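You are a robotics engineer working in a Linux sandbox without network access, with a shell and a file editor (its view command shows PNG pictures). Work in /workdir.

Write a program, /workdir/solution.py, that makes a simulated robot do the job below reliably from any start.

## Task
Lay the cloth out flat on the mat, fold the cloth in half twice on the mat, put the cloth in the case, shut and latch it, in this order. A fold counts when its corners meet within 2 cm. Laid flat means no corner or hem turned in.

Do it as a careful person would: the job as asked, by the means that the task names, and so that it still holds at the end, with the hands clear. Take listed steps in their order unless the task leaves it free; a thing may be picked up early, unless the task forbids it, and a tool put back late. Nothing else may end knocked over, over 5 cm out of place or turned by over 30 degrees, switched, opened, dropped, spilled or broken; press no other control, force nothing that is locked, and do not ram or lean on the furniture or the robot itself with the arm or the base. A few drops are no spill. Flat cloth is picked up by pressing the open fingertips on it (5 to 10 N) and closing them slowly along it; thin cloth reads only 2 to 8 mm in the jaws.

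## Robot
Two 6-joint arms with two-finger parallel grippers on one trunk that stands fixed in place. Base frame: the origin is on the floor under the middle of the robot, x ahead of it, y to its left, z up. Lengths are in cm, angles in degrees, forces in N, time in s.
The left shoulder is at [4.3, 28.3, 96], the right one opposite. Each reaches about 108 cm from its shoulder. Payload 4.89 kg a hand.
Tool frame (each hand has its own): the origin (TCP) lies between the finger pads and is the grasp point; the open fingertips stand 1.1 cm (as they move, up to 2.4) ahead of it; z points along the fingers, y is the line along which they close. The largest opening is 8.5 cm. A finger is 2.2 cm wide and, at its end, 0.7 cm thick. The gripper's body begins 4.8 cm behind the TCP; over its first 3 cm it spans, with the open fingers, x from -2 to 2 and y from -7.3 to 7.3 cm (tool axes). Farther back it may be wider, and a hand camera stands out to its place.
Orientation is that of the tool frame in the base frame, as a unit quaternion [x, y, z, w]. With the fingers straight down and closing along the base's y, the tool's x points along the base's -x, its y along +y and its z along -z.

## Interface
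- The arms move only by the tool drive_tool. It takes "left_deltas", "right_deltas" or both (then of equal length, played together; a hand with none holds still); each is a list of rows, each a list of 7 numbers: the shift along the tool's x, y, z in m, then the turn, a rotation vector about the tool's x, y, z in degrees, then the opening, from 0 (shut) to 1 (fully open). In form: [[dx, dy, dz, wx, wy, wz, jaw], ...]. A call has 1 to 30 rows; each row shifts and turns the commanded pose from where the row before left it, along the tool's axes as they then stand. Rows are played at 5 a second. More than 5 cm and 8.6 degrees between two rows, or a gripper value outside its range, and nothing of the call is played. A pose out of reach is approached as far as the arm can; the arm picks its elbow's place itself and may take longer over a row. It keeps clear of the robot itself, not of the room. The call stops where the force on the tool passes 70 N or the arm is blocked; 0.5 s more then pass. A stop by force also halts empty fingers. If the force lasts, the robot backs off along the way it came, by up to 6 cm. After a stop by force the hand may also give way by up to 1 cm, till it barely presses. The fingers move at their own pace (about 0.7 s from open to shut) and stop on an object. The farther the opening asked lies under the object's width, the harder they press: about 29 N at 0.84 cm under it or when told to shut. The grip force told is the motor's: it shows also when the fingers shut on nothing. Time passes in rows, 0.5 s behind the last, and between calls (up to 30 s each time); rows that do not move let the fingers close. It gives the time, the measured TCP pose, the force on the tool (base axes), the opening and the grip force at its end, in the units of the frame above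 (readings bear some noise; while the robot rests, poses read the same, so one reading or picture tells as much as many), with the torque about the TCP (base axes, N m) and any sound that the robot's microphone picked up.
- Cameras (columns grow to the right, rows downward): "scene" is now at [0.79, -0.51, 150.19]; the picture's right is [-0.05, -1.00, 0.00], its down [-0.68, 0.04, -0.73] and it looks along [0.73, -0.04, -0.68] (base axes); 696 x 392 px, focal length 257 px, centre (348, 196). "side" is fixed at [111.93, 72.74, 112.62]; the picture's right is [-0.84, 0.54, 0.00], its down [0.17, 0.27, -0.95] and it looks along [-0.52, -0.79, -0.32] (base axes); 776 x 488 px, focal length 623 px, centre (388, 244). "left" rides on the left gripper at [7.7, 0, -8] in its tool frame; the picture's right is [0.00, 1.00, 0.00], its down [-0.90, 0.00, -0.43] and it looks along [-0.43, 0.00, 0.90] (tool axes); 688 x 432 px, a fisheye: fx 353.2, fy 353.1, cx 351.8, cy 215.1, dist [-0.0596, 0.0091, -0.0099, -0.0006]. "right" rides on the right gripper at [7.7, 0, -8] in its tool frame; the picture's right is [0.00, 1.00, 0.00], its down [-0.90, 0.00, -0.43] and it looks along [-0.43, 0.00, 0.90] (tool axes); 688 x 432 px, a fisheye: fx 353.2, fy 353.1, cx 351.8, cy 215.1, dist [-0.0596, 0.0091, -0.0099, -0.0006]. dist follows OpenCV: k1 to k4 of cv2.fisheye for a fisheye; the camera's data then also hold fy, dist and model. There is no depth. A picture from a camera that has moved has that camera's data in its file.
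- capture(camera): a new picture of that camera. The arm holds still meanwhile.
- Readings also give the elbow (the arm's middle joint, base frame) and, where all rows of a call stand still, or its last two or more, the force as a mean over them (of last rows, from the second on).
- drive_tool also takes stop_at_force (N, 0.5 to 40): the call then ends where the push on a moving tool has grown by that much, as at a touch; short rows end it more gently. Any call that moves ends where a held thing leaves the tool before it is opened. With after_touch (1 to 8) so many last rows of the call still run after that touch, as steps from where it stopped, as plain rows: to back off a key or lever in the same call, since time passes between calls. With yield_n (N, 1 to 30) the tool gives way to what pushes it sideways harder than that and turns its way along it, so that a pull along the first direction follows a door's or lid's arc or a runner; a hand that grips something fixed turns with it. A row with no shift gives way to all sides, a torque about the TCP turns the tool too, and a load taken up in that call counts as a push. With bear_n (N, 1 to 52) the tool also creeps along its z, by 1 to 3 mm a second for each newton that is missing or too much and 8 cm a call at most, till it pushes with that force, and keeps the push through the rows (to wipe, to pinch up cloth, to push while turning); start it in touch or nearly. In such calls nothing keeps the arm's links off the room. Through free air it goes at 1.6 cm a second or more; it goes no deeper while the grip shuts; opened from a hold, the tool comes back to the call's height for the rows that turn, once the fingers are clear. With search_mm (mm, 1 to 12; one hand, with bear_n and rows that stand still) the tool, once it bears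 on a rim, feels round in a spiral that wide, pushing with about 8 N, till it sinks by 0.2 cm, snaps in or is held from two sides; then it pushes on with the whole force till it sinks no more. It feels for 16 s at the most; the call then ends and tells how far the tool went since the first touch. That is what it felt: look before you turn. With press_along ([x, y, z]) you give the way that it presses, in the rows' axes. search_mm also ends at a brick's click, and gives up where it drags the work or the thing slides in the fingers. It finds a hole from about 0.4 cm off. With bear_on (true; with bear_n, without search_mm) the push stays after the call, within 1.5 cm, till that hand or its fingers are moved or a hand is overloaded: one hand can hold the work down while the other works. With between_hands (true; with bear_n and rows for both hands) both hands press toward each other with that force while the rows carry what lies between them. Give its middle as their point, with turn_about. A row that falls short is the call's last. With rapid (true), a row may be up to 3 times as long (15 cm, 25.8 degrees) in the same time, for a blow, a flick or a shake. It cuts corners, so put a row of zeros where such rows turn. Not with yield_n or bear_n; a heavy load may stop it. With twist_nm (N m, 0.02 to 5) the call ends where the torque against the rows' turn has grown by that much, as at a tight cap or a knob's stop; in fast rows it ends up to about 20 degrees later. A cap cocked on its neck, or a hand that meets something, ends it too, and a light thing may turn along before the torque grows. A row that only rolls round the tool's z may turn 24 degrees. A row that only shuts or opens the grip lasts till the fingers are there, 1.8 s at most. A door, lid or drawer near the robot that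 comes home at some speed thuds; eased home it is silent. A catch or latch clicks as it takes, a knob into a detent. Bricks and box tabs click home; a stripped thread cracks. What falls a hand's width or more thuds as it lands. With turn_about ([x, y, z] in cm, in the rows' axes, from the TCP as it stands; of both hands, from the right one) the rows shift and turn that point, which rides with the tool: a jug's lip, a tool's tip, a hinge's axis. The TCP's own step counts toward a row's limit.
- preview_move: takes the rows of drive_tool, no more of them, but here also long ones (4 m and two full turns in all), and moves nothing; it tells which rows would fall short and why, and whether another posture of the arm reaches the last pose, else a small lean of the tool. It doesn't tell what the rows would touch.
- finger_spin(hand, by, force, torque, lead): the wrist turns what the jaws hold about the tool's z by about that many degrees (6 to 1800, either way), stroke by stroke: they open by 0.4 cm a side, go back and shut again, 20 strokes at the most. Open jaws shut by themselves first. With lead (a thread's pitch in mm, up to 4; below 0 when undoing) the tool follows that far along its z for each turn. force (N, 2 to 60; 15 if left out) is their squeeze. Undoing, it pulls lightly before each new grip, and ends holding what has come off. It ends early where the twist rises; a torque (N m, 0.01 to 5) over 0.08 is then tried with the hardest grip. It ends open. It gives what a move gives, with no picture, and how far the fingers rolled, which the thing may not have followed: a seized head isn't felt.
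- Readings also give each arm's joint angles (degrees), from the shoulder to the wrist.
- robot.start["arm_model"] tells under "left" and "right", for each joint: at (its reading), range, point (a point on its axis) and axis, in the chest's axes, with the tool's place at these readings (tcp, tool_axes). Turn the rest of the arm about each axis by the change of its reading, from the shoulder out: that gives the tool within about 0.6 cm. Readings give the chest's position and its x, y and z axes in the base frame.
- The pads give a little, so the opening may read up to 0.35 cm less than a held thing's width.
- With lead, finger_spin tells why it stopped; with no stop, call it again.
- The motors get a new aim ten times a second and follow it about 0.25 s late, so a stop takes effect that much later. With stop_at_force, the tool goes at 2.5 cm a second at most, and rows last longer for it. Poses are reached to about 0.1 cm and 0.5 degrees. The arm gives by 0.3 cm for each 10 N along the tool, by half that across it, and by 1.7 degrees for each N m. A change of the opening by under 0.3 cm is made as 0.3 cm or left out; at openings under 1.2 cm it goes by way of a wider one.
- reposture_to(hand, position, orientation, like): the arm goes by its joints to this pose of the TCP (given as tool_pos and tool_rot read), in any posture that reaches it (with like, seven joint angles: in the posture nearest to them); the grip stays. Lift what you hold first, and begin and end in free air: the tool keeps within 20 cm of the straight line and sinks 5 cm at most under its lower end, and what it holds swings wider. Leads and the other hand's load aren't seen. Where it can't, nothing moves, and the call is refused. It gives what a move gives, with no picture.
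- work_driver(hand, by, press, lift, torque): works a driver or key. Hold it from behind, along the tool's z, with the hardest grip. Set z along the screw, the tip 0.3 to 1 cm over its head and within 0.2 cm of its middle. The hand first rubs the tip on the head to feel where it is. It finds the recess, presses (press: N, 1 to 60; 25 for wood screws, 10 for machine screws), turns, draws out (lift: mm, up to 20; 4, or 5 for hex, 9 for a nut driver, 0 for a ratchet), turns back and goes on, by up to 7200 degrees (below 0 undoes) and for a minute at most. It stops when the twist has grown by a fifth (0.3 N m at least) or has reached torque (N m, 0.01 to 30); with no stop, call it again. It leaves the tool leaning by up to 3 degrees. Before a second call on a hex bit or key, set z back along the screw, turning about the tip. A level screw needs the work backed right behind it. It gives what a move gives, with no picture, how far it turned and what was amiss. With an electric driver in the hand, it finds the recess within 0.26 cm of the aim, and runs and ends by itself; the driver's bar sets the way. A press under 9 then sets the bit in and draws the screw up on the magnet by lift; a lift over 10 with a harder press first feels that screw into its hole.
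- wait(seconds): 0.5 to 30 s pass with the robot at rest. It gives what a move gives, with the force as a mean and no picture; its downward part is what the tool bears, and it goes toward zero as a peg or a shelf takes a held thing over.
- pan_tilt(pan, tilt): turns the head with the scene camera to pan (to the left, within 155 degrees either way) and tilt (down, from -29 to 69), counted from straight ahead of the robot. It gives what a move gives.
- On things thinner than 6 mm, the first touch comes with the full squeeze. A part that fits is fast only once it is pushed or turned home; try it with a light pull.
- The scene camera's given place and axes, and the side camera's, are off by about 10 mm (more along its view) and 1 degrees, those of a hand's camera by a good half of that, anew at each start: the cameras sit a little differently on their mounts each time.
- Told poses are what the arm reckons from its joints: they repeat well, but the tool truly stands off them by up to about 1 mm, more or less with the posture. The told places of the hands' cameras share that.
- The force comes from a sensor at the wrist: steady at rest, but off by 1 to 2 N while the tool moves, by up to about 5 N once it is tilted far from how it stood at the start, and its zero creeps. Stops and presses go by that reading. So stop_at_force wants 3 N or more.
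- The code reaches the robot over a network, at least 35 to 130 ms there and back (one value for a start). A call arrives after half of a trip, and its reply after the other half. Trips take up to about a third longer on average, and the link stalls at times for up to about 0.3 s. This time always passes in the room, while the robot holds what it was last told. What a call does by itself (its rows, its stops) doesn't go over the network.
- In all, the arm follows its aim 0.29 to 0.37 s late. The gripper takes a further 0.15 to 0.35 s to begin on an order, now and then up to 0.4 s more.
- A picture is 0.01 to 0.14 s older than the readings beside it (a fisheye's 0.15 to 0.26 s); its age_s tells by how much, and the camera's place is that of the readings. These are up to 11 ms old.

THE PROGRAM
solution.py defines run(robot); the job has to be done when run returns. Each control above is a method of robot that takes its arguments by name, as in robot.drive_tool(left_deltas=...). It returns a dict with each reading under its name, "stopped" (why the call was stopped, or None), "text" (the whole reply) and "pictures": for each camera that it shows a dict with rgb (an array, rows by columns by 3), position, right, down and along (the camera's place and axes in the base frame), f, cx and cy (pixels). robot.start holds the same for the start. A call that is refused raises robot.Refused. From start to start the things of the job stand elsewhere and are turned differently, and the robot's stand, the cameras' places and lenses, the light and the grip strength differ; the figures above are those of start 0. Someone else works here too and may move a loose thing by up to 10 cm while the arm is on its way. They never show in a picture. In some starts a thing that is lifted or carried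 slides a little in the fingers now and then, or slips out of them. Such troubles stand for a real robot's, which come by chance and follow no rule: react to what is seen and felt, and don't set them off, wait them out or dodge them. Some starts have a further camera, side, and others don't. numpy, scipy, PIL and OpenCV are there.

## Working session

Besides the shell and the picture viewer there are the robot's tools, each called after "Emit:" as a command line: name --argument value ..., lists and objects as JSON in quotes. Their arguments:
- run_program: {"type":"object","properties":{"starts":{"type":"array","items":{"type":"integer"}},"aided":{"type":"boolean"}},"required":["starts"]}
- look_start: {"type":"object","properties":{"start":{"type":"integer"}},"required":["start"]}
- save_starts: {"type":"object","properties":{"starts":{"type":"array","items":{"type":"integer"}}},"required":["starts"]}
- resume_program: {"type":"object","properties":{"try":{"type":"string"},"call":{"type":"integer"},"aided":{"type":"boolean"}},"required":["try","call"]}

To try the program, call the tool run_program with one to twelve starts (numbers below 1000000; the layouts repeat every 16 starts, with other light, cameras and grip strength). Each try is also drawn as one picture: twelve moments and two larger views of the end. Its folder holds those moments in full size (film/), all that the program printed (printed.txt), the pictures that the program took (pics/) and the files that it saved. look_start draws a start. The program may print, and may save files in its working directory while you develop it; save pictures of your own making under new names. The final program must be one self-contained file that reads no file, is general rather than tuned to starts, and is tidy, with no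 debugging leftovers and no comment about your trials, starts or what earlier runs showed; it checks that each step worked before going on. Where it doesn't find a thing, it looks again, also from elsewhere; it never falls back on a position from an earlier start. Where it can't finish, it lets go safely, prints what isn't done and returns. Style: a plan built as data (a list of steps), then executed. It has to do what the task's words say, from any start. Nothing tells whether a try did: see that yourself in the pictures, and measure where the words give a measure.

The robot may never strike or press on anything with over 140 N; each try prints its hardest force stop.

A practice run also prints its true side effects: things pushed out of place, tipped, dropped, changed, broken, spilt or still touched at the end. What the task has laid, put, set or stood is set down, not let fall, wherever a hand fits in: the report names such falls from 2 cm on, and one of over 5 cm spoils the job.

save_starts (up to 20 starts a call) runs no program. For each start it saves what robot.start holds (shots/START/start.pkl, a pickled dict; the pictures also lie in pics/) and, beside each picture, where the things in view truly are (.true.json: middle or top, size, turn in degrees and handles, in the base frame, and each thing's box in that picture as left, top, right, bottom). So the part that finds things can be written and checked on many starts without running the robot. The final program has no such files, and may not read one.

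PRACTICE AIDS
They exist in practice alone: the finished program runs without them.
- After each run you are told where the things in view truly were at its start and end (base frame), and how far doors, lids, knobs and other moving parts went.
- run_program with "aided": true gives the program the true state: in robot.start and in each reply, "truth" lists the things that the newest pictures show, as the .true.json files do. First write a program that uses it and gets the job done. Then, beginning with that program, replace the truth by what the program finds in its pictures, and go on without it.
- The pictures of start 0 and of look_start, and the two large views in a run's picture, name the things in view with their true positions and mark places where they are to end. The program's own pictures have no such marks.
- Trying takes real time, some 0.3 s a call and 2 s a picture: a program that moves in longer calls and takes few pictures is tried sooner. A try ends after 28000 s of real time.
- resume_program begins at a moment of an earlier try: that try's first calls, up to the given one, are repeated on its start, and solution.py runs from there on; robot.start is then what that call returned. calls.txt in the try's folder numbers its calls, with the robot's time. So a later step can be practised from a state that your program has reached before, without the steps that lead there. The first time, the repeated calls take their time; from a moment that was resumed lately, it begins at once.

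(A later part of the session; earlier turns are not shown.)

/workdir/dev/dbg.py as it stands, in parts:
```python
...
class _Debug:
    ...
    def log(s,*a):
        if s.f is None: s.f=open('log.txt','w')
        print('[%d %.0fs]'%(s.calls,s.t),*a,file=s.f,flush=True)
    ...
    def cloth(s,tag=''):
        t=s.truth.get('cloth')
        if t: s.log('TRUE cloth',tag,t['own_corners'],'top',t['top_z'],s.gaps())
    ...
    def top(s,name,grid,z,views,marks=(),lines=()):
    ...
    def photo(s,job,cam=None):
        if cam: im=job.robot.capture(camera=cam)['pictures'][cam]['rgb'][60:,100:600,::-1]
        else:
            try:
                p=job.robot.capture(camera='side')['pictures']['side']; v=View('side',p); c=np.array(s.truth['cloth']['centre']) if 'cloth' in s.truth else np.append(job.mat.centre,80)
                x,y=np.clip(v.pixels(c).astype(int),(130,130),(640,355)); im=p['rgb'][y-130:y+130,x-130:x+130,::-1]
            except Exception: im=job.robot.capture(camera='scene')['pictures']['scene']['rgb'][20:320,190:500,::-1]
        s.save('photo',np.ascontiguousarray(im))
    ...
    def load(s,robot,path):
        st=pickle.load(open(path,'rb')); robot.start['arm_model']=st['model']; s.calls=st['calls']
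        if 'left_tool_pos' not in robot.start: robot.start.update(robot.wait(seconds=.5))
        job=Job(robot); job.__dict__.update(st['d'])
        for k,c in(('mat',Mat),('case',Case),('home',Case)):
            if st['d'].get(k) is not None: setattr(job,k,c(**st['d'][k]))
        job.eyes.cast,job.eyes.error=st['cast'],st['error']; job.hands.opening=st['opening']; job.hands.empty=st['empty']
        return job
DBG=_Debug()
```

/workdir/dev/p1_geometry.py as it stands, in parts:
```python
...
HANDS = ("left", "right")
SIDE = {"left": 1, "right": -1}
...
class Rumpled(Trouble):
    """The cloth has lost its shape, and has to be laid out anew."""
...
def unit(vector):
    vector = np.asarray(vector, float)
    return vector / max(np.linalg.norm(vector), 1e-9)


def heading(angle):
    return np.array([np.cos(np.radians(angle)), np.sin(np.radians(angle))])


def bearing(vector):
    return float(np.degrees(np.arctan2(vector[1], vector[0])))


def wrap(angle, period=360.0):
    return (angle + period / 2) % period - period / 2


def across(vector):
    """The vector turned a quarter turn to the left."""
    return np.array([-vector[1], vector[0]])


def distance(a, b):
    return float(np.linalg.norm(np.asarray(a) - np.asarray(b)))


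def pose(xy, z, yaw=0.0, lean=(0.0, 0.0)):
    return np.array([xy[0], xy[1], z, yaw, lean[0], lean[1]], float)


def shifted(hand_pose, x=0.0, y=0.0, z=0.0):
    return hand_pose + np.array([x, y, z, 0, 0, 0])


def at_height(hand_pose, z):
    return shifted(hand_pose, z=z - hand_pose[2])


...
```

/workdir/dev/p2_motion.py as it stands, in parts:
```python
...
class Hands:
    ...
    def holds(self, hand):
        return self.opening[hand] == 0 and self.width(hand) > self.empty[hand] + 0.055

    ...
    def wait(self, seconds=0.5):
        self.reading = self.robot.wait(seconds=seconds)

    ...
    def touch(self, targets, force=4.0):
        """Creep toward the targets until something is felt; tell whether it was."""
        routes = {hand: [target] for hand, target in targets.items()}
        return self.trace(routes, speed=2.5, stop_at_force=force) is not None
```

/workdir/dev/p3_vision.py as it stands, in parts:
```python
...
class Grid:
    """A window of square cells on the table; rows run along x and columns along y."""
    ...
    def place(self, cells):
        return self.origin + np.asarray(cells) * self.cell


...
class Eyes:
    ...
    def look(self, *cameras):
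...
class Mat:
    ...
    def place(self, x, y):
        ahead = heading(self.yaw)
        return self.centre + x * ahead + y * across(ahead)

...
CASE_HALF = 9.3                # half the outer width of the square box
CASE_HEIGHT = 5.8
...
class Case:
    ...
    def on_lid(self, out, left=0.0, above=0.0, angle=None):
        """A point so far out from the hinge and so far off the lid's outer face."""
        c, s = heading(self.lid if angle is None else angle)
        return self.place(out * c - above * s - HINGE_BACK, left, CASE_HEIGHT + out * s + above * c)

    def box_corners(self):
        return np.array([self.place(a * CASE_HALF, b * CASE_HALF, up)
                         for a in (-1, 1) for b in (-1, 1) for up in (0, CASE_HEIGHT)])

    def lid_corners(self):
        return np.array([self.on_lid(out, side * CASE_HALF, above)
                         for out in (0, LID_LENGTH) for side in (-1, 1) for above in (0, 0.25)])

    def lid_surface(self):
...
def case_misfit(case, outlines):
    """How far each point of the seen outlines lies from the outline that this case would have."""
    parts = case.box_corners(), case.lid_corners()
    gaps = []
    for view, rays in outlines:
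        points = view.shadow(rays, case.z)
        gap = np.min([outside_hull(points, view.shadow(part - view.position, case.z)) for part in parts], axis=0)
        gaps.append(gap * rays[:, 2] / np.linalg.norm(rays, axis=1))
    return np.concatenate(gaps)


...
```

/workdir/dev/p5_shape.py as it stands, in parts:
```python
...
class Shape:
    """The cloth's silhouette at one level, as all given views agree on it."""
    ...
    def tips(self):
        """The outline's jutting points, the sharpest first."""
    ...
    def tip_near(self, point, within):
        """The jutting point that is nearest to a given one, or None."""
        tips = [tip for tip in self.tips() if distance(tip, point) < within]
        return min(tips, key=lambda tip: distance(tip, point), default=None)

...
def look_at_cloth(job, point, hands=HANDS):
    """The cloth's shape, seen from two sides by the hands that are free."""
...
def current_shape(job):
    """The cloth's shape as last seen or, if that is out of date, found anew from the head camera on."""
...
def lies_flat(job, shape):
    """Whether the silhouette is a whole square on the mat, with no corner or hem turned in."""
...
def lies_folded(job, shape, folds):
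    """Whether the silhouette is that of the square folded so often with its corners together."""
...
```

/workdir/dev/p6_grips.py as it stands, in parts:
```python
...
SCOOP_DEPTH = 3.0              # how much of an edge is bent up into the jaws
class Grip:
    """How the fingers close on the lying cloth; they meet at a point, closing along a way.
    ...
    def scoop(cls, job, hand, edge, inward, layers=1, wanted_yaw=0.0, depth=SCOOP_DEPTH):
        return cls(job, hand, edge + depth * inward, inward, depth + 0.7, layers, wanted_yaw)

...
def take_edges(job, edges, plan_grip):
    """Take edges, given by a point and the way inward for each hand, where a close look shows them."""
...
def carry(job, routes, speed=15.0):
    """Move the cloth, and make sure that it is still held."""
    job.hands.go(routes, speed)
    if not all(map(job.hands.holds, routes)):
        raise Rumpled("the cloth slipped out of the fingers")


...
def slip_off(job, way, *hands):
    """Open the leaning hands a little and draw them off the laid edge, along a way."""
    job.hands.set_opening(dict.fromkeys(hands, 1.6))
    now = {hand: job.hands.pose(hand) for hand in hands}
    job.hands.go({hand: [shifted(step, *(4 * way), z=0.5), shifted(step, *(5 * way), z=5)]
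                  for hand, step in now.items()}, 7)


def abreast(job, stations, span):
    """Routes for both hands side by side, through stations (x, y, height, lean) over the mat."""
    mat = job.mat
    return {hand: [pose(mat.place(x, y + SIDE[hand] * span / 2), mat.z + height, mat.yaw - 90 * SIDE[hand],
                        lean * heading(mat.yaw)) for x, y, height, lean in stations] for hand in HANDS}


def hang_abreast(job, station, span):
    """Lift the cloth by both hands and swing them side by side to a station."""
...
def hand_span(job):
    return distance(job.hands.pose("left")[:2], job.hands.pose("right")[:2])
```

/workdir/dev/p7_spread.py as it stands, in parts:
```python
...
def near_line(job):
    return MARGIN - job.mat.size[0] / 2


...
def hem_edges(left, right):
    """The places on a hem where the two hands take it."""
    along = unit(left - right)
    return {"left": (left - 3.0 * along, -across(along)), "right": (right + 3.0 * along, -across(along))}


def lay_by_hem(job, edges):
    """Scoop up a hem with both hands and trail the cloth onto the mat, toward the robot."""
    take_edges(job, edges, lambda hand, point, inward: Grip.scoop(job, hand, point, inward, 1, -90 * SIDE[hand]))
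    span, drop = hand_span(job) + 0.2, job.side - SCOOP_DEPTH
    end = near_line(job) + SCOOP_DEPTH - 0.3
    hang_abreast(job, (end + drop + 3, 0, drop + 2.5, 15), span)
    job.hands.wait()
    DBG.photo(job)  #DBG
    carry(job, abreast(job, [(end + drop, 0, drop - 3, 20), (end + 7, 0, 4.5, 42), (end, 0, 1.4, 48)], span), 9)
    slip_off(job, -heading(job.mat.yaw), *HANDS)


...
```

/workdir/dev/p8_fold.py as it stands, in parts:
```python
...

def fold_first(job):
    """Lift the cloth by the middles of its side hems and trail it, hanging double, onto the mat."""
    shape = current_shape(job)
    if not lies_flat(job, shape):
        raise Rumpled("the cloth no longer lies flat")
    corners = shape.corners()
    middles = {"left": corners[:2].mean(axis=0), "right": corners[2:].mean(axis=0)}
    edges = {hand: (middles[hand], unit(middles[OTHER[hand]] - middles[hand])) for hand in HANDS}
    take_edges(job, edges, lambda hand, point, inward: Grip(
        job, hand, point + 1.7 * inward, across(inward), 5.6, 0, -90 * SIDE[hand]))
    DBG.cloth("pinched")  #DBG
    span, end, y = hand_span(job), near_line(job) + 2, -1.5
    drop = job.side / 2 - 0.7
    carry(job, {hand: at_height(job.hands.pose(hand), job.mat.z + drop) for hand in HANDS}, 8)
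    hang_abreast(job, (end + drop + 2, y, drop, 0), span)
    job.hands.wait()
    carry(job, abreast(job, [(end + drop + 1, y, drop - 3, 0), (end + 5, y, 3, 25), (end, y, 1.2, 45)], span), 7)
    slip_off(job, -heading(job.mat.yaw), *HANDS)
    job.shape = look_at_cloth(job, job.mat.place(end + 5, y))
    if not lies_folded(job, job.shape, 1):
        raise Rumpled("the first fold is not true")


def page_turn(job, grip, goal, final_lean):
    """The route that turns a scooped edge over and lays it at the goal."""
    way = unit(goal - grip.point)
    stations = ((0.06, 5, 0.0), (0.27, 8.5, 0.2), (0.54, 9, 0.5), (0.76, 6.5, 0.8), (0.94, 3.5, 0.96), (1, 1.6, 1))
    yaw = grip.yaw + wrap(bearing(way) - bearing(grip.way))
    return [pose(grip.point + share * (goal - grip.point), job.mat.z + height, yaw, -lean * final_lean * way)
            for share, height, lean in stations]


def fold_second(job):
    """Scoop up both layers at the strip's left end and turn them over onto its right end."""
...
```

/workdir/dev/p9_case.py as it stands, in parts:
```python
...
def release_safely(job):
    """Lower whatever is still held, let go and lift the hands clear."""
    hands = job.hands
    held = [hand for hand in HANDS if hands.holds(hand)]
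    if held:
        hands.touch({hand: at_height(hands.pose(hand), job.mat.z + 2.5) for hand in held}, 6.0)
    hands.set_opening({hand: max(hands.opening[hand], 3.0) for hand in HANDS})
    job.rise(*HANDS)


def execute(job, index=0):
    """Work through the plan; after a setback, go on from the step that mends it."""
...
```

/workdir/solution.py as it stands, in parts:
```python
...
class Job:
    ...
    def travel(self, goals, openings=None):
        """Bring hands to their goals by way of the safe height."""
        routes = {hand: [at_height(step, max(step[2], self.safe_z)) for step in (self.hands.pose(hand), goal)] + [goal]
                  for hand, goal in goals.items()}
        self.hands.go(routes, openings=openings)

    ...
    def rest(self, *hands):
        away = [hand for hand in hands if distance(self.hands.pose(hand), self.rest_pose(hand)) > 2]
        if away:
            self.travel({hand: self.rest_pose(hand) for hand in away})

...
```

```bash
cd /workdir/dev; cat dbg.py e30.py build.py rows.py mont.py; cat x_common.py
```

```text
import os, pickle, time
np.set_printoptions(precision=2, suppress=True, linewidth=200)
class _Debug:
    def __init__(s): s.f=None; s.n=0; s.views=[]; s.t=0; s.truth={}; s.t0=time.time(); s.calls=0
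    def log(s,*a):
        if s.f is None: s.f=open('log.txt','w')
        print('[%d %.0fs]'%(s.calls,s.t),*a,file=s.f,flush=True)
    def drive(s,h,opt):
        r=h.reading; s.t=r['time_s']
        extra=[l for l in r['text'].split('\n') if any(w in l for w in ('sound','heard','click','thud','short'))]
        s.log('  drive',opt or '',' | '.join('%s %s w%.2f F%s'%(k[0],np.round(h.pose(k),1),h.width(k),np.round(h.force(k),1)) for k in HANDS),(r['stopped'] or '')[:90],extra or '')
    def view(s,v):
        s.log('  view',v.camera,len(s.views)); s.views.append(v)
        if len(s.views)>12: s.views[-13]=None
        pickle.dump((v.camera,v.picture,v.tool_axes,v.position,v.axes,dict(s.truth)),open('view%03d.pkl'%(len(s.views)-1),'wb')) if s.keep else None
    keep=False
    def wrap(s,robot):
        class W:
            def __getattr__(w,k):
                a=getattr(robot,k)
                if k in('start','Refused'): return a
                def f(**kw):
                    r=a(**kw); s.calls+=1
                    for t in r.get('truth') or []: s.truth.setdefault(t['name'],{}).update(t)
                    return r
                return f
        for t in robot.start.get('truth') or []: s.truth.setdefault(t['name'],{}).update(t)
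        return W()
    def cloth(s,tag=''):
        t=s.truth.get('cloth')
        if t: s.log('TRUE cloth',tag,t['own_corners'],'top',t['top_z'],s.gaps())
    def gaps(s):
        t=s.truth.get('cloth')
        if not t: return ''
        K=np.array(t['own_corners']); return 'd01,12,23,30,02,13=%s open %.2f'%(np.round([distance(K[a],K[b]) for a,b in((0,1),(1,2),(2,3),(3,0),(0,2),(1,3))],1),t['lies_open'])
    def save(s,name,img):
        s.n+=1; cv2.imwrite('d%03d_%s.jpg'%(s.n,name),img); s.log('  saved d%03d_%s'%(s.n,name))
    def top(s,name,grid,z,views,marks=(),lines=()):
        ims=[]
        for v in views:
            im=v.from_above(grid,z,np.ascontiguousarray(v.picture['rgb'][:,:,::-1]))
            px=lambda p:tuple(int(round(x)) for x in ((np.asarray(p[:2])-grid.origin)/grid.cell)[::-1])
            for l in lines: cv2.polylines(im,[np.array([px(p) for p in l])],True,(255,255,255),1)
            t=s.truth.get('cloth')
            if t:
                for p in t['own_corners']: cv2.circle(im,px(p),4,(0,255,0),1)
            for p in marks: cv2.drawMarker(im,px(p),(0,0,255),cv2.MARKER_CROSS,9,1)
            ims.append(im[::-1,::-1])
        s.save(name,np.hstack(ims))
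    stop_at=99; most=99
    def stop(s,i): return i>=s.stop_at
    def give_up(s,n): return n>=s.most
    def photo(s,job,cam=None):
        if cam: im=job.robot.capture(camera=cam)['pictures'][cam]['rgb'][60:,100:600,::-1]
        else:
            try:
                p=job.robot.capture(camera='side')['pictures']['side']; v=View('side',p); c=np.array(s.truth['cloth']['centre']) if 'cloth' in s.truth else np.append(job.mat.centre,80)
                x,y=np.clip(v.pixels(c).astype(int),(130,130),(640,355)); im=p['rgb'][y-130:y+130,x-130:x+130,::-1]
            except Exception: im=job.robot.capture(camera='scene')['pictures']['scene']['rgb'][20:320,190:500,::-1]
        s.save('photo',np.ascontiguousarray(im))
    def state(s,job,name):
        d={k:v for k,v in job.__dict__.items() if k not in('robot','hands','eyes','shape')}
        for k in('mat','case','home'):
            if d.get(k) is not None: d[k]=dict(d[k].__dict__)
        pickle.dump(dict(d=d,cast=job.eyes.cast,error=job.eyes.error,model=job.robot.start['arm_model'],opening=job.hands.opening,empty=job.hands.empty,calls=s.calls),open('state_%s_%d.pkl'%(name,s.calls),'wb'))
    def load(s,robot,path):
        st=pickle.load(open(path,'rb')); robot.start['arm_model']=st['model']; s.calls=st['calls']
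        if 'left_tool_pos' not in robot.start: robot.start.update(robot.wait(seconds=.5))
        job=Job(robot); job.__dict__.update(st['d'])
        for k,c in(('mat',Mat),('case',Case),('home',Case)):
            if st['d'].get(k) is not None: setattr(job,k,c(**st['d'][k]))
        job.eyes.cast,job.eyes.error=st['cast'],st['error']; job.hands.opening=st['opening']; job.hands.empty=st['empty']
        return job
DBG=_Debug()


def run(robot):
    job=DBG.load(DBG.wrap(robot),'/workdir/runs/010_start9/state_survey.pkl'); job.hands.opening=dict.fromkeys(HANDS,8.5); job.side=27.; DBG.calls=404; DBG.most=2
    DBG.stop_at=2; execute(job,1)
    k=np.array(DBG.truth['cloth']['own_corners'])[:,:2]; look_at_cloth(job,k.mean(0))
    lay_by_hem(job,hem_edges(np.array([61.9,12.3]),np.array([61.5,-15.])))
    job.shape=look_at_cloth(job,job.mat.place(-3,0))
    DBG.stop_at=99; execute(job,2)
import sys,glob,os
os.chdir('/workdir/dev')
final=sys.argv[1]=='final'
parts=sorted(glob.glob('p[0-9]_*.py'))
src=[open(p).read() for p in parts]
if final:
    out=''.join(l for l in ''.join(src).splitlines(True) if '#DBG' not in l).rstrip()+'\n'
    assert 'DBG' not in out
else:
    out=src[0]+open('dbg.py').read()+''.join(src[1:])+'\n'+(open(sys.argv[1]).read() if sys.argv[1]!='lib' else '')
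compile(out,'s','exec')
open('/workdir/dev/lib.py' if sys.argv[1]=='lib' else '/workdir/solution.py','w').write(out)
import sys,cv2,glob,numpy as np
# rows.py height pattern dirs... : one row (wrapped) per run of its debug pictures
H=int(sys.argv[1]);pat=sys.argv[2];rows=[];W=1900
for d in sys.argv[3:]:
    row=[]
    for f in sorted(glob.glob(d+'/d[0-9]*_'+pat+'.jpg')):
        im=cv2.imread(f)
        if im.shape[1]>1.7*im.shape[0] and 'both' not in f: im=im[:,:im.shape[1]//2]
        im=cv2.resize(im,(int(im.shape[1]*H/im.shape[0]),H),interpolation=cv2.INTER_AREA)
        cv2.putText(im,d.split('start')[-1]+':'+f.split('/')[-1][1:-4],(2,12),0,.42,(255,255,0),1)
        if sum(i.shape[1] for i in row)+im.shape[1]>W: rows.append(row);row=[]
        row.append(im)
    if row: rows.append(row)
rows=[np.hstack(r) for r in rows];W=max(r.shape[1] for r in rows)
cv2.imwrite('/tmp/m.png',np.vstack([np.pad(r,((0,2),(0,W-r.shape[1]),(0,0))) for r in rows]))
import sys,cv2,numpy as np,glob,os
# usage: mont.py cols width files...
cols=int(sys.argv[1]);W=int(sys.argv[2]);fs=sys.argv[3:]
ims=[]
for f in fs:
    im=cv2.imread(f);H=int(W*432/688);s=min(W/im.shape[1],H/im.shape[0]);im=cv2.resize(im,None,fx=s,fy=s,interpolation=cv2.INTER_AREA if s<1 else cv2.INTER_CUBIC)
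    c=np.zeros((H,W,3),np.uint8);c[:im.shape[0],:im.shape[1]]=im[:H,:W]
    p=f.split('/');cv2.putText(c,(p[-3][:14]+' ' if len(p)>2 else '')+p[-1][:-4],(3,13),0,.45,(0,0,255),1);ims.append(c)
while len(ims)%cols: ims.append(ims[0]*0)
cv2.imwrite('/tmp/m.png',np.vstack([np.hstack(ims[i:i+cols]) for i in range(0,len(ims),cols)]))
def snap(job,hand,name):
    job.hands.wait(.5)
    p=job.robot.capture(camera=hand)['pictures'][hand]
    im=np.ascontiguousarray(p['rgb'][130:432,150:554,::-1]); cv2.putText(im,name,(3,295),0,.55,(255,255,255),2)
    DBG.save('snap',im)
def K(): return np.array(DBG.truth['cloth']['own_corners'])
def land(job,hand,point,yaw=0,width=0,lean=(0,0)):
    h=job.hands; t=h.arm[hand].within_reach(pose(point,job.mat.z,yaw,lean))
    h.go({hand:[at_height(h.pose(hand),max(h.pose(hand)[2],job.mat.z+4)),shifted(t,z=4),shifted(t,z=.8)]},openings={hand:width})
    h.touch(hand,shifted(t,z=-1.5),3.); return h.pose(hand)
def slide(job,goals,force=3,speed=5):
    h=job.hands
    r={k:[h.arm[k].within_reach(pose(g,h.pose(k)[2],h.pose(k)[3],h.pose(k)[4:]))] for k,g in goals.items()}
    s=h.trace(r,speed,**({'bear_n':force} if force else {}))
    if s: print('slide',s[:80])
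def up(job,*hs,z=4): job.hands.go({k:shifted(job.hands.pose(k),z=z) for k in hs})
def tell(job,name):
    job.robot.capture(camera='scene'); print(name,K().round(1).tolist(),DBG.gaps(),'t%.0f'%DBG.t)
def hover(job,goals,z=4,width=0):
    h=job.hands
    r={}
    for k,(p,yaw) in goals.items():
        t=pose(p,job.mat.z+z,yaw); r[k]=[at_height(h.pose(k),max(h.pose(k)[2],job.mat.z+z)),t]
    h.go(r,openings=dict.fromkeys(goals,width))
def down(job,k,press=0):
    h=job.hands; h.go({k:at_height(h.pose(k),job.mat.z+.8)}); h.touch(k,at_height(h.pose(k),job.mat.z-1.5),3.)
    if press: h.trace({k:[shifted(h.pose(k),z=-press)]},2)
def jiggle(d,shift,n): return [d+np.append(np.asarray(shift)*(i+1)/n,[0]*4)+np.array([.01*(i%2),0,0,0,0,0]) for i in range(n)]
def close_on(job,hand,point,yaw,width,force,shift=(0,0),rate=.45):
    h=job.hands; t=h.arm[hand].within_reach(pose(point,job.mat.z,yaw),heading(yaw))
    h.go({hand:[at_height(h.pose(hand),max(h.pose(hand)[2],job.mat.z+4)),shifted(t,z=4),shifted(t,z=.9)]},openings={hand:width})
    h.touch(hand,shifted(t,z=-1.5),3.5); d=h.pose(hand)
    h.play({hand:[d]*2},bear_n=force); d=h.pose(hand)
    n=int(np.ceil(width/rate)); tr=jiggle(d,shift,n)
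    h.play({hand:tr+tr[-1:]},{hand:[*np.linspace(width,0,n+1)[1:],0]},bear_n=force)
    w=h.width(hand); h.trace({hand:[shifted(h.pose(hand),z=1.5)]},6)
    return w,h.width(hand)
def open_on(job,hand,width,force,shift=(0,0),rate=.4):
    h=job.hands; down(job,hand); d=h.pose(hand)
    h.play({hand:[d]*2},bear_n=force); d=h.pose(hand)
    n=int(np.ceil(width/rate)); tr=jiggle(d,shift,n)
    h.play({hand:tr+tr[-1:]},{hand:[*np.linspace(0,width,n+1)[1:],width]},bear_n=force)
def corner(i):
    k=K()[:,:2]; return k[i],unit(k[(i+2)%4]-k[i])
def near_yaw(a,b): return b+wrap(a-b,180)
def stretch(job,most=8,force=3):
    h=job.hands; a,b=h.pose('left'),h.pose('right'); u=unit((a-b)[:2])
    s=h.trace({'left':[shifted(a,*(most*u))],'right':[shifted(b,*(-most*u))]},2.5,stop_at_force=force)
    print('stretch %.1f -> %.1f'%(distance(a[:2],b[:2]),distance(h.pose('left')[:2],h.pose('right')[:2])),h.width('left'),h.width('right'),(s or'')[:60],h.force('left'),h.force('right'))
def open_both(job,width,force,rate=.4):
    h=job.hands
    for k in HANDS: down(job,k)
    h.play({k:[h.pose(k)]*2 for k in HANDS},bear_n=force)
    n=int(np.ceil(width/rate)); tr={k:jiggle(h.pose(k),(0,0),n) for k in HANDS}
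    h.play({k:t+t[-1:] for k,t in tr.items()},dict.fromkeys(HANDS,[*np.linspace(0,width,n+1)[1:],width]),bear_n=force)
def scene(job,name):
    DBG.save('scene',np.ascontiguousarray(job.robot.capture(camera='scene')['pictures']['scene']['rgb'][40:300,190:500,::-1]))
def xpinch(job,hand,i,yaw0,sizes=((2.8,3.2),(3.5,4.4),(4.2,5.6),(4.8,6.6))):
    for inset,width in sizes:
        job.robot.capture(camera='scene'); c,u=corner(i)
        w=close_on(job,hand,c+inset*u,near_yaw(bearing(u),yaw0),width,10); print('xpinch',i,inset,width,np.round(w,2))
        if w[1]>.08: return width
    raise Trouble('no hold')
def retreat(w): return 1.4*(w/8.5)**2.3
def iron(job,hand,start,u,stroke=8,force=6):
    h=job.hands; yaw=near_yaw(bearing(u)+90,0)
    hover(job,{hand:(start,yaw)},3); down(job,hand); d=h.pose(hand)
    h.play({hand:[d]*2},bear_n=force); d=h.pose(hand)
    ws=np.linspace(0,stroke,int(stroke/.6)+1)[1:]
    tr=[shifted(d,*(u*w/2),z=-retreat(w)) for w in ws]
    h.play({hand:tr+tr[-1:]},{hand:[*ws,stroke]},bear_n=force); f=h.force(hand)
    up(job,hand,z=4); return f
def close_both(job,points,yaws,width,force=10,rate=.5):
    h=job.hands
    h.go({k:[at_height(h.pose(k),max(h.pose(k)[2],job.mat.z+4)),pose(p,job.mat.z+4,yaws[k]),pose(p,job.mat.z+.5-retreat(width),yaws[k])] for k,p in points.items()},openings=dict.fromkeys(points,width))
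    h.play({k:[h.pose(k)]*6 for k in points},bear_n=force)
    ws=np.linspace(width,0,int(width/rate)+1)[1:]
    tr={k:[shifted(h.pose(k),*(.06*(i%2)*heading(yaws[k])),z=.7*(retreat(width)-retreat(w))) for i,w in enumerate(ws)] for k in points}
    h.play({k:t+t[-1:] for k,t in tr.items()},dict.fromkeys(points,[*ws,0]),bear_n=force)
    h.trace({k:[shifted(h.pose(k),z=1.5)] for k in points},6)
    print('closed',[h.width(k) for k in points],'t%.0f'%DBG.t)
def side(job,name=''):
    DBG.save('side',np.ascontiguousarray(job.robot.capture(camera='side')['pictures']['side']['rgb'][150:450,150:600,::-1]))
def gaps(job,name):
    job.robot.capture(camera='scene'); k=K(); print(name,k.round(1).tolist(),DBG.gaps(),'top',DBG.truth['cloth']['top_z'],'t%.0f'%DBG.t)
def gp(job,hand,a,b,force=10,fixed=0.,rate=.5,lift=1.5,yaw0=0,lean=(0,0)):
    """fingers land at a and b; they meet at a+(0.5-0.5*fixed)*(b-a)"""
    h=job.hands; a,b=np.array(a,float),np.array(b,float); width=distance(a,b); u=unit(b-a); c=(a+b)/2; yaw=near_yaw(bearing(u)+90,yaw0)
    h.go({hand:[at_height(h.pose(hand),max(h.pose(hand)[2],job.mat.z+5)),pose(c,job.mat.z+5,yaw,lean),pose(c,job.mat.z+.6-retreat(width),yaw,lean)]},openings={hand:width})
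    h.play({hand:[h.pose(hand)]*6},bear_n=force)
    ws=np.linspace(width,0,int(width/rate)+1)[1:]
    tr=[shifted(h.pose(hand),*(.06*(i%2)*heading(yaw)-fixed*u*(width-w)/2),z=.7*(retreat(width)-retreat(w))) for i,w in enumerate(ws)]
    h.play({hand:tr+tr[-1:]},{hand:[*ws,0]},bear_n=force)
    w=h.width(hand); h.trace({hand:[shifted(h.pose(hand),z=lift)]},6); print('gp',a,b,force,fixed,'->',w,h.width(hand))
def ungp(job,hand,a,b,force=10,fixed=0.,rate=.5):
    h=job.hands; a,b=np.array(a,float),np.array(b,float); width=distance(a,b); u=unit(b-a)
    h.go({hand:at_height(h.pose(hand),job.mat.z+.5)}); h.play({hand:[h.pose(hand)]*5},bear_n=force)
    ws=np.linspace(0,width,int(width/rate)+1)[1:]; d=h.pose(hand)
    tr=[shifted(d,*(.06*(i%2)*heading(d[3])+fixed*u*w/2),z=-.7*retreat(w)) for i,w in enumerate(ws)]
    h.play({hand:tr+tr[-1:]},{hand:[*ws,width]},bear_n=force); up(job,hand,z=5)
def zoom(job,at,r=90):
    p=job.robot.capture(camera='side')['pictures']['side']; v=View('side',p); x,y=v.pixels(np.array([at[0],at[1],job.mat.z+3.])).astype(int)
    DBG.save('zoom',cv2.resize(np.ascontiguousarray(p['rgb'][max(0,y-r):y+r,max(0,x-r):x+r,::-1]),(400,400),interpolation=cv2.INTER_CUBIC))
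def begin(robot,opening=8.5,state='010_start9/state_survey'):
    job=DBG.load(DBG.wrap(robot),'/workdir/runs/%s.pkl'%state); job.hands.opening=dict.fromkeys(HANDS,opening); return job,job.hands,job.mat
def scoop(job,hand,edge,u,inside,outside=.7,force=14,step=.45,rate=.3,yaw0=0,extra=0.,most=12):
    """u points from the edge into the cloth; the inner finger stays put"""
    h=job.hands; edge=np.array(edge,float); u=np.array(u,float); width=inside+outside; yaw=near_yaw(bearing(u)+90,yaw0)
    def at(w,z):
        tilt=min(most,np.degrees(step/(w+.7))+extra); t=np.radians(tilt)
        return pose(edge+u*(inside-w/2+retreat(w)*t),z-retreat(w)+(w/2+.7)*t,yaw,-u*-tilt)
    h.go({hand:[at_height(h.pose(hand),max(h.pose(hand)[2],job.mat.z+5)),at(width,job.mat.z+5),at(width,job.mat.z+.7)]},openings={hand:width})
    print('  free torque',h.reading[hand+'_ft_torque'],h.force(hand)); h.play({hand:[h.pose(hand)]*7},bear_n=force); z0=h.pose(hand)[2]-at(width,0)[2]
    print('  landed z0 %.2f'%z0,'torque',h.reading[hand+'_ft_torque'],h.force(hand))
    ws=np.linspace(width,0,int(width/rate)+1)[1:]
    tr=[at(w,z0) for w in ws]
    h.play({hand:tr+tr[-1:]*2},{hand:[*ws,0,0]},bear_n=force)
    w=h.width(hand); h.trace({hand:[shifted(h.pose(hand),z=1.)]},6); print('scoop',inside,'->',w,h.width(hand))
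def page(job,hand,X,y0,y1,show=True):
    h=job.hands; s=np.sign(y1-y0); L=abs(y1-y0)
    def follow(steps,v=7): h.go({hand:[pose((X,y0+(y1-y0)*f),job.mat.z+z,0,(0,-s*l)) for f,z,l in steps]},v)
    follow([(.05,5,0),(.27,9,10)]); show and zoom(job,(X,y0+.3*(y1-y0))); gaps(job,'a')
    follow([(.54,9,25),(.76,6.5,40),(.94,3.5,48),(1,1.6,50)]); show and zoom(job,(X,y0+.8*(y1-y0))); gaps(job,'c')
    h.set_opening({hand:1.6}); follow([(1.17,2.5,50),(1.2,6,50)],6); zoom(job,(X,y0+.8*(y1-y0))); gaps(job,'free')
def photo(job,cam,name=''):
    job.hands.wait(.5); DBG.save('photo',np.ascontiguousarray(job.robot.capture(camera=cam)['pictures'][cam]['rgb'][:,:,::-1]))
def parts(job,name,hand='right'):
    job.robot.capture(camera='side'); t=DBG.truth; print(name,'lid',t['case lid']['now'],'latch',t['case latch']['now'],t['case']['centre'],t['case']['yaw'],t['case']['tilt'],'F',job.hands.force(hand),[l for l in job.hands.reading['text'].split('\n') if 'sound' in l or 'click' in l])
```

```bash
cd /workdir/runs; python3 ../dev/mont.py 4 480 035_start9/d*.jpg
```

```text
(no output)
```

View /tmp/m.png

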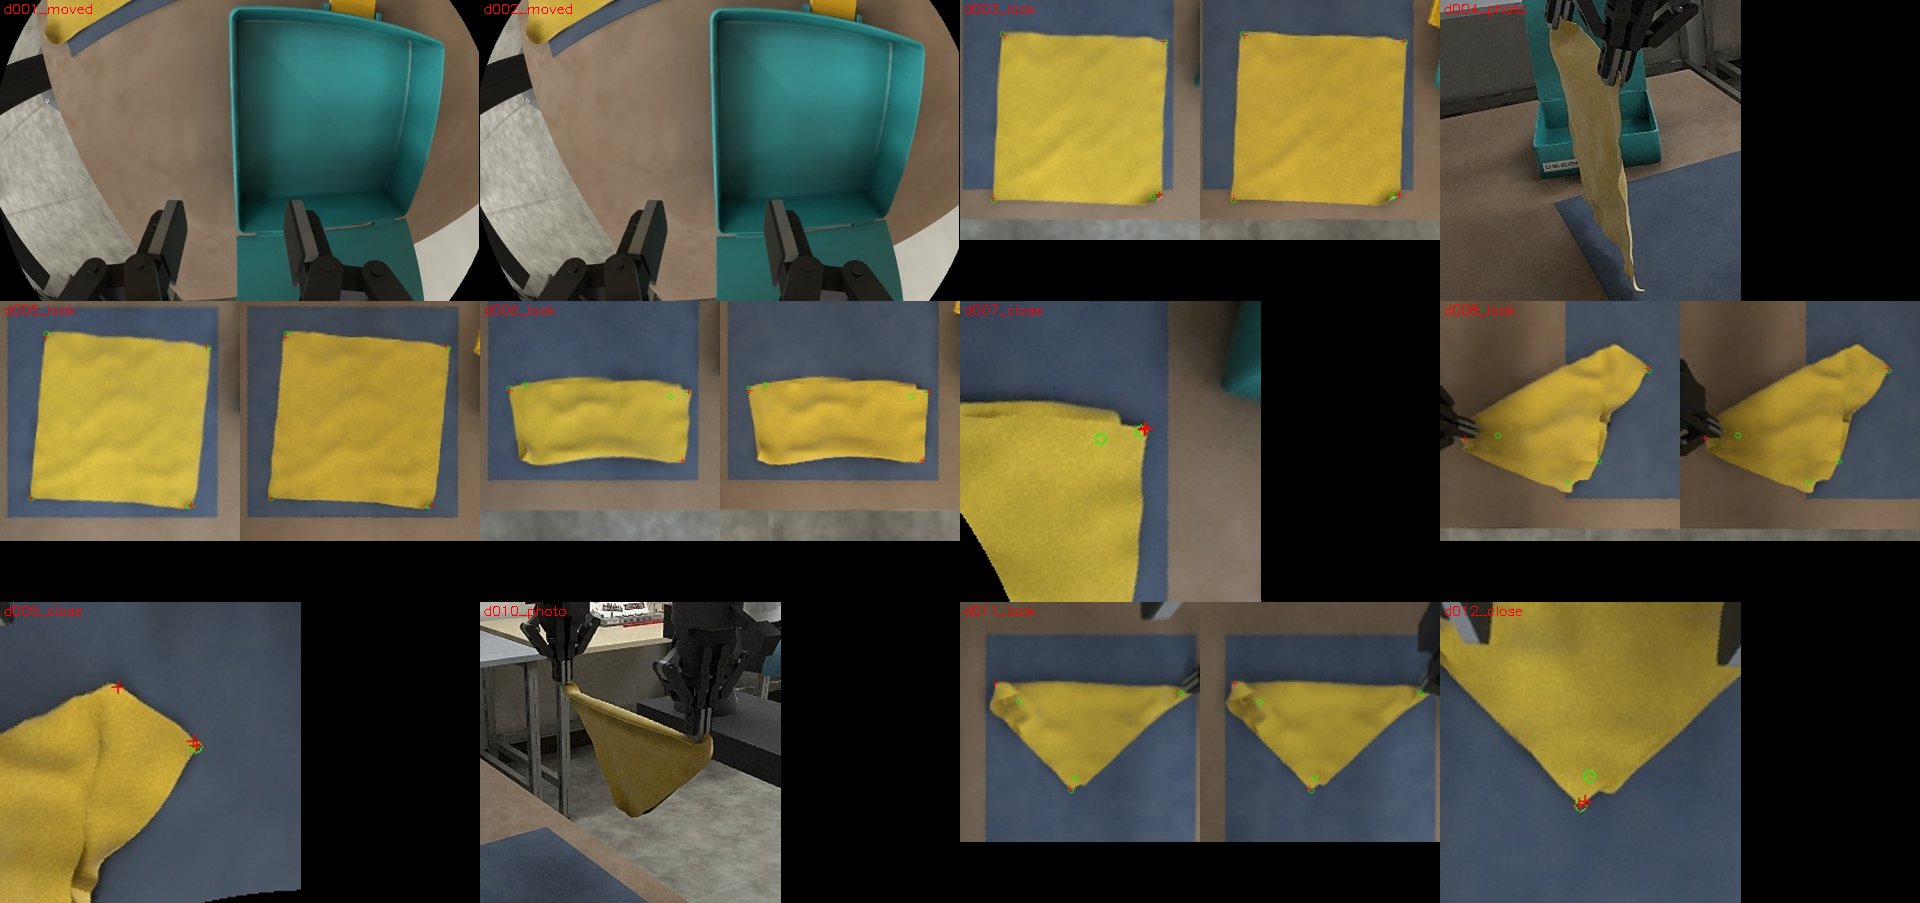

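```bash
cd /workdir/dev && python3 - <<'E'
import re
def sub(f,a,b,n=1):
    s=open(f).read(); assert a in s,(f,a); open(f,'w').write(s.replace(a,b,n))
# case outline: clip the lid under the camera
sub('p3_vision.py','''    def lid_corners(self):
        return np.array([self.on_lid(out, side * CASE_HALF, above)
                         for out in (0, LID_LENGTH) for side in (-1, 1) for above in (0, 0.25)])
''','''    def lid_corners(self, ceiling):
        """The corners of as much of the lid as lies under a given level."""
        length = min(LID_LENGTH, (ceiling - self.z - CASE_HEIGHT) / max(heading(self.lid)[1], 0.01))
        return np.array([self.on_lid(out, side * CASE_HALF, above)
                         for out in (0, length) for side in (-1, 1) for above in (0, 0.25)])
''')
sub('p3_vision.py','''    parts = case.box_corners(), case.lid_corners()
    gaps = []
    for view, rays in outlines:
''','''    gaps = []
    for view, rays in outlines:
        parts = case.box_corners(), case.lid_corners(view.position[2] - 1)
''')
sub('p7_spread.py','''def lay_by_hem(job, edges):
    """Scoop up a hem with both hands and trail the cloth onto the mat, toward the robot."""
    take_edges(job, edges, lambda hand, point, inward: Grip.scoop(job, hand, point, inward, 1, -90 * SIDE[hand]))
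''','''def take_hem(job, edges):
    return take_edges(job, edges, lambda hand, point, inward: Grip.scoop(job, hand, point, inward, 1, -90 * SIDE[hand]))


def lay_by_hem(job, edges):
    """Scoop up a hem with both hands and trail the cloth onto the mat, toward the robot."""
    take_hem(job, edges)
''')
s=open('p8_fold.py').read()
a=s.index('def fold_first'); b=s.index('def page_turn')
s=s[:a]+'''def fold_first(job):
    """Lift the near hem, trail half of the cloth onto the mat, and lay the held hem back on the free one."""
    hands, mat = job.hands, job.mat
    shape = current_shape(job)
    if not lies_flat(job, shape):
        raise Rumpled("the cloth no longer lies flat")
    corners = shape.corners()
    take_hem(job, hem_edges(corners[0], corners[3]))
    span, hem, drop = hand_span(job) + 0.2, near_line(job), job.side - SCOOP_DEPTH
    hang_abreast(job, (hem + 10, 0, drop + 2, 0), span)
    carry(job, abreast(job, [(hem - 4, 0, drop + 1.5, -10)], span), 10)
    hands.wait()
    DBG.photo(job)  #DBG
    carry(job, abreast(job, [(hem + 2, 0, drop - 3, -15), (hem + 20.5, 0, 8.5, 0), (hem + 13, 0, 9.5, 8)], span), 9)

    views = job.eyes.look(*HANDS)
    lower = Shape(job, views, Grid(mat.place(hem, 0), (14, 44), 0.1))
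    ends = [lower.tip_near(mat.place(hem, SIDE[hand] * job.side / 2), 5) for hand in HANDS]
    DBG.photo(job); DBG.cloth("half laid"); DBG.log("ends", ends); DBG.top("hem", lower.grid, mat.z + 0.2, views, lower.tips())  #DBG
    if any(end is None for end in ends) or abs(distance(*ends) - job.side) > 1.5:
        raise Rumpled("the free hem does not lie straight")
    along, middle = unit(ends[0] - ends[1]), np.mean(ends, axis=0)
    inward = -across(along)
    carry(job, {hand: [pose(middle + SIDE[hand] * span / 2 * along + (SCOOP_DEPTH + back) * inward, mat.z + height,
                            bearing(inward) - 90 * SIDE[hand], lean * inward)
                       for back, height, lean in ((5, 6.5, 38), (1, 3.5, 48), (-0.3, 1.5, 50))] for hand in HANDS}, 7)
    slip_off(job, -inward, *HANDS)
    job.shape = look_at_cloth(job, middle + job.side / 4 * inward)
    if not lies_folded(job, job.shape, 1):
        raise Rumpled("the first fold is not true")


'''+s[b:]
open('p8_fold.py','w').write(s)
sub('p9_case.py','''    held = [hand for hand in HANDS if hands.holds(hand)]
    if held:
        hands.touch(''','''    held = [hand for hand in HANDS if hands.holds(hand)]
    if held and min(hands.pose(hand)[2] for hand in held) > job.mat.z + 8:
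        job.rest(*set(HANDS) - set(held))
        shift = job.mat.place(-4, 0) - np.mean([hands.pose(hand)[:2] for hand in held], axis=0)
        job.travel({hand: shifted(at_height(hands.pose(hand), job.mat.z + 8), *shift) for hand in held})
    if held:
        hands.touch(''')
E
cat > e31.py <<'E'


def run(robot):
    job=DBG.load(DBG.wrap(robot),'/workdir/runs/035_start9/state_2_449.pkl'); DBG.most=1
    DBG.stop_at=2; execute(job,1)
    DBG.stop_at=99; execute(job,3)
E
python3 build.py e31.py
```

```text
(no output)
```

Emit:
resume_program --try "035_start9" --call 449 --aided true

```text
start 9: the program ran to its end; ended at 880 s after 52 calls; force stops 0; side effects: none; picture: runs/036_start9/film.png
truly, at the start (base frame, cm): cloth middle [74.1, 30.3, 75.8], its own corners [[79.9, 36.4, 74.1], [78.1, 28.0, 74.1], [64.4, 23.9, 74.1], [77.8, 30.4, 77.0]], 24% lying open; mat top [81.0, 0.0, 74.2], turned -90.0 degrees; case top [87.2, -32.0, 74.4], turned 165.0 degrees; case lid middle [83.7, -44.7, 88.7], turned to 112.0 degrees (shut 0.0, open 112.0); case middle [87.3, -31.6, 76.9], turned 165.0 degrees; case latch middle [90.2, -21.1, 78.4], turned to 75.0 degrees (shut 0.0, open 75.0)
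truly, at the end (base frame, cm): cloth middle [77.7, -0.6, 74.6], its own corners [[81.2, -14.8, 74.3], [73.5, -12.5, 76.9], [73.5, 12.3, 76.0], [83.3, 12.2, 74.3]], 36% lying open; mat top [81.0, 0.0, 74.2], turned -90.0 degrees; case top [76.0, -45.0, 74.4], turned 180.0 degrees; case latch middle [76.0, -33.7, 78.4], turned to 75.0 degrees (shut 0.0, open 75.0)
truly, parts that move: case lid turns from 0 (shut) to 112 (open) degrees: 112 at the start, 112 to 112 on the way, 112 at the end; case latch turns from 0 (shut) to 75 (open) degrees: 75 at the start, 75 to 75 on the way, 75 at the end
Setback in 'fold the cloth once': the free hem does not lie straight.
```

```bash
cd /workdir/runs; cut -c1-230 036_start9/log.txt | grep -v "  view\|saved"; python3 ../dev/rows.py 280 '*' 036_start9
```

```text
[449 0s] STEP make room on the mat
[450 794s]   drive  l [ 52.1  36.1 109.2  -0.2  -0.1   0.2] w8.48 F[-0.4  0.1  0.3] | r [ 73.1 -13.1 110.2  -0.2   0.1  -0.1] w8.48 F[-0.5  0.8 -0.2]  
[451 796s]   drive  l [ 52.1  36.1 109.2  -0.2  -0.2   0.3] w8.48 F[ 0.5  0.2 -0.5] | r [ 79.4 -19.7 118.1 -25.    5.4  -1.1] w8.48 F[-0.4  0.5  0.1]  
[454 800s]   drive  l [ 52.   36.1 109.2  -0.2  -0.2   0.3] w8.48 F[0.1 0.1 0. ] | r [ 79.1 -42.3 118.2  20.2   3.9   1.4] w8.48 F[-0.3  1.1  0. ]  
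[456 800s] case Case(centre=array([ 87.35, -32.32]), yaw=np.float64(74.079765359929), z=np.float64(74.04001999974001), lid=112.0) 0.94 TRUE {'name': 'case', 'top': [87.2, -32.0, 74.4], 'size': [18.0, 18.0], 'yaw': 165.0, 'centre':
[456 800s] carry options [np.float64(1.0), np.float64(3.8), np.float64(2.5)]
[457 807s]   drive  l [ 52.   36.1 109.2  -0.2  -0.2   0.3] w8.48 F[ 0.   0.1 -0.1] | r [  78.2  -30.7   86.1 -105.8   -0.1   -0.1] w5.00 F[-0.2  0.4  0.5]  
[459 807s] in place? 0.98 336
[460 809s]   drive  l [ 52.   36.1 109.2  -0.2  -0.2   0.3] w8.48 F[-0.1  0.3  0. ] | r [  78.3  -30.7   81.1 -105.8   -0.1   -0.1] w3.00 F[-0.5  0.4  0.3]  
[461 812s]   drive {'stop_at_force': 5.0} l [ 52.   36.1 109.2  -0.2  -0.2   0.3] w8.48 F[-0.2  0.1  0. ] | r [  78.3  -30.7   77.1 -105.8   -0.1   -0.1] w3.00 F[-0.2  1.   0.4]  
[462 814s]   drive  l [ 52.   36.1 109.2  -0.2  -0.2   0.3] w8.48 F[ 0.   0.1 -0. ] | r [  78.2  -30.7   77.1 -105.5   -0.2    0.6] w0.28 F[-1.9  1.9  0.6]  
[463 815s]   drive  l [ 52.1  36.1 109.2  -0.2  -0.2   0.3] w8.48 F[ 0.1  0.1 -0.2] | r [  78.3  -30.9   77.7 -106.4   -0.7   -0.1] w0.32 F[-0.4  0.5 -6.1]  
[464 818s]   drive  l [ 52.1  36.1 109.2  -0.2  -0.2   0.3] w8.48 F[-0.2  0.1 -0.2] | r [ 66.7 -46.   78.  -90.    0.9  -0.4] w0.32 F[-0.3  1.4 -5.7]  
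[465 819s]   drive  l [ 52.1  36.1 109.2  -0.2  -0.2   0.3] w8.48 F[-0.1 -0.1 -0.4] | r [ 66.8 -46.1  77.1 -90.    0.5   0.2] w0.28 F[ 0.8  1.5 -4.6]  
[466 821s]   drive  l [ 52.   36.1 109.2  -0.2  -0.2   0.3] w8.48 F[-0.1 -0.1 -0.4] | r [ 66.8 -46.1  77.1 -90.    0.    0.2] w3.00 F[-0.1  1.1 -0.9]  
[467 825s]   drive  l [ 52.   36.1 109.2  -0.2  -0.2   0.3] w8.48 F[ 0.2  0.1 -0.3] | r [ 68.  -32.3 118.1 -25.3   3.6  -1.6] w8.53 F[-0.4  1.2  0. ]  
[470 829s]   drive  l [ 52.   36.1 109.2  -0.2  -0.2   0.3] w8.48 F[ 0.1  0.1 -0.3] | r [ 67.7 -55.1 118.2  20.2   3.5   1.5] w8.53 F[-0.9  1.   0. ]  
[472 829s] case Case(centre=array([ 76.16, -45.25]), yaw=np.float64(89.2354014393043), z=np.float64(74.04001999974001), lid=112.0) 0.95 TRUE {'name': 'case', 'top': [76.0, -45.0, 74.4], 'size': [18.0, 18.0], 'yaw': 180.0, 'centre'
[472 829s] STEP lay the cloth out flat
[472 829s] STEP fold the cloth once
[473 833s]   drive  l [ 52.   36.1 109.2  -0.2  -0.2   0.3] w8.48 F[ 0.   0.2 -0.7] | r [ 52.  -36.1 108.9  -0.2   0.2  -0.3] w8.53 F[-1.   0.7 -0.3]  
[477 838s]   drive  l [ 77.6  12.6 110.3  -0.1  -0.   -0.2] w8.48 F[-0.4  0.  -0.1] | r [ 77.5 -13.4 110.3  -0.2   0.1  -0.2] w8.53 F[-0.3  1.5 -0.3]  
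[480 838s] TRUE cloth look [[91.7, -16.0, 74.4], [65.4, -12.8, 75.8], [66.8, 13.5, 74.9], [94.1, 10.9, 74.3]] top 75.8 d01,12,23,30,02,13=[26.5 26.4 27.4 27.  38.6 37.3] open 0.99
[480 838s] area 746
[480 838s] flat? [27.4  27.24 26.81 27.27] [38.96 37.92] gaps [0.03 0.53 0.54 0.36] hem 0.45 over -1.5
[481 845s]   drive  l [ 68.   10.7  84.1 -93.3   3.2  -0.1] w7.00 F[ 0.   0.1 -0.1] | r [ 66.8 -10.6  84.1  86.8   3.4  -0.1] w7.04 F[-0.9  1.1 -0.6]  
[484 845s]   edge left [66.9 10.7] -0.26
[484 845s]   edge right [ 65.6 -10.6] -0.41
[485 848s]   drive  l [ 67.8  10.6  74.7 -93.3   3.2  -0.1] w3.69 F[-0.4 -0.4 -0.1] | r [ 66.2 -10.6  74.8  86.4   3.2  -0.1] w3.72 F[-0.9  1.  -0.3]  
[486 850s]   drive {'bear_n': 10} l [ 67.8  10.6  74.1 -93.6   3.2  -0.1] w3.72 F[-2.2  0.6  6.9] | r [ 66.3 -10.6  74.1  86.4   3.1  -0.1] w3.76 F[-1.7  0.   7.1]  
[486 850s]   landed [(np.float64(0.03), [0.01, 0.09, 0.06]), (np.float64(0.01), [-0.14, 0.18, -0.01])]
[487 853s]   drive {'bear_n': 10} l [ 69.5  10.5  74.3 -93.7  11.7  -1. ] w0.68 F[-6.2  0.7  8.3] | r [ 67.9 -10.7  74.2  86.4  11.4  -0.6] w0.16 F[-9.1  0.8  7.8]  
[488 854s]   drive  l [ 69.6  10.5  75.4 -93.6  11.7  -0.9] w0.20 F[-0.6 -0.2  0.3] | r [ 68.1 -10.7  75.4  86.5  11.5  -0.5] w0.16 F[-0.7  0.5 -1.1]  
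[488 854s] GRIP [('left', 1, 3.7, array([69.6, 10.5]), 0.2, True), ('right', 1, 3.7, array([ 68.1, -10.7]), 0.16, True)]
[489 858s]   drive  l [ 75.5  10.7 100.2 -90.2   0.    0.2] w0.20 F[-0.9 -0.2 -0.3] | r [ 75.4 -10.7 100.3  90.    0.1  -0.2] w0.16 F[-1.3  0.5 -0.1]  
[490 860s]   drive  l [ 61.6  10.6  99.7 -89.8 -10.1   0.1] w0.20 F[-0.6  0.5 -0.6] | r [ 61.5 -10.7  99.6  90.  -10.1  -0.1] w0.16 F[-0.6  0.7  0. ]  
[493 867s]   drive  l [ 78.6  10.6  83.7 -90.1   8.3  -0.2] w0.20 F[-0.3 -0.2 -0.3] | r [ 78.6 -10.8  83.6  89.8   8.1   0.3] w0.16 F[-0.5  0.5 -0.8]  
[497 867s] TRUE cloth half laid [[65.4, -14.8, 74.3], [78.3, -12.9, 85.5], [79.6, 13.1, 83.0], [68.0, 12.0, 74.3]] top 85.5 d01,12,23,30,02,13=[17.2 26.2 14.5 26.9 32.5 29.2] open 0.57
[497 867s] ends [array([65.14, 12.06]), None]
[497 867s] TROUBLE the free hem does not lie straight
[498 872s]   drive  l [ 77.   10.7  82.2 -90.1   8.3  -0.2] w0.20 F[-0.4  0.2 -0.2] | r [ 77.  -10.7  82.1  89.8   8.    0.2] w0.16 F[-1.   0.6 -0.2]  
[499 875s]   drive {'stop_at_force': 6.0} l [ 76.9  10.7  76.7 -90.1   8.3  -0.2] w0.20 F[-0.3  0.4  1. ] | r [ 77.  -10.7  76.7  89.8   8.    0.2] w0.16 F[-0.6  0.2  0.4]  
[500 877s]   drive  l [ 76.9  10.7  76.7 -90.1   8.3  -0.2] w3.00 F[-0.4  0.4  0.9] | r [ 77.  -10.7  76.7  89.8   8.    0.2] w2.96 F[-0.7  0.3  0.1]  
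[501 880s]   drive  l [ 76.9  10.7 103.1 -90.1   8.3  -0.2] w3.00 F[-1.   0.  -0.4] | r [ 77.  -10.7 103.1  89.8   8.    0.2] w2.96 F[-0.4  0.5 -0.9]  
```

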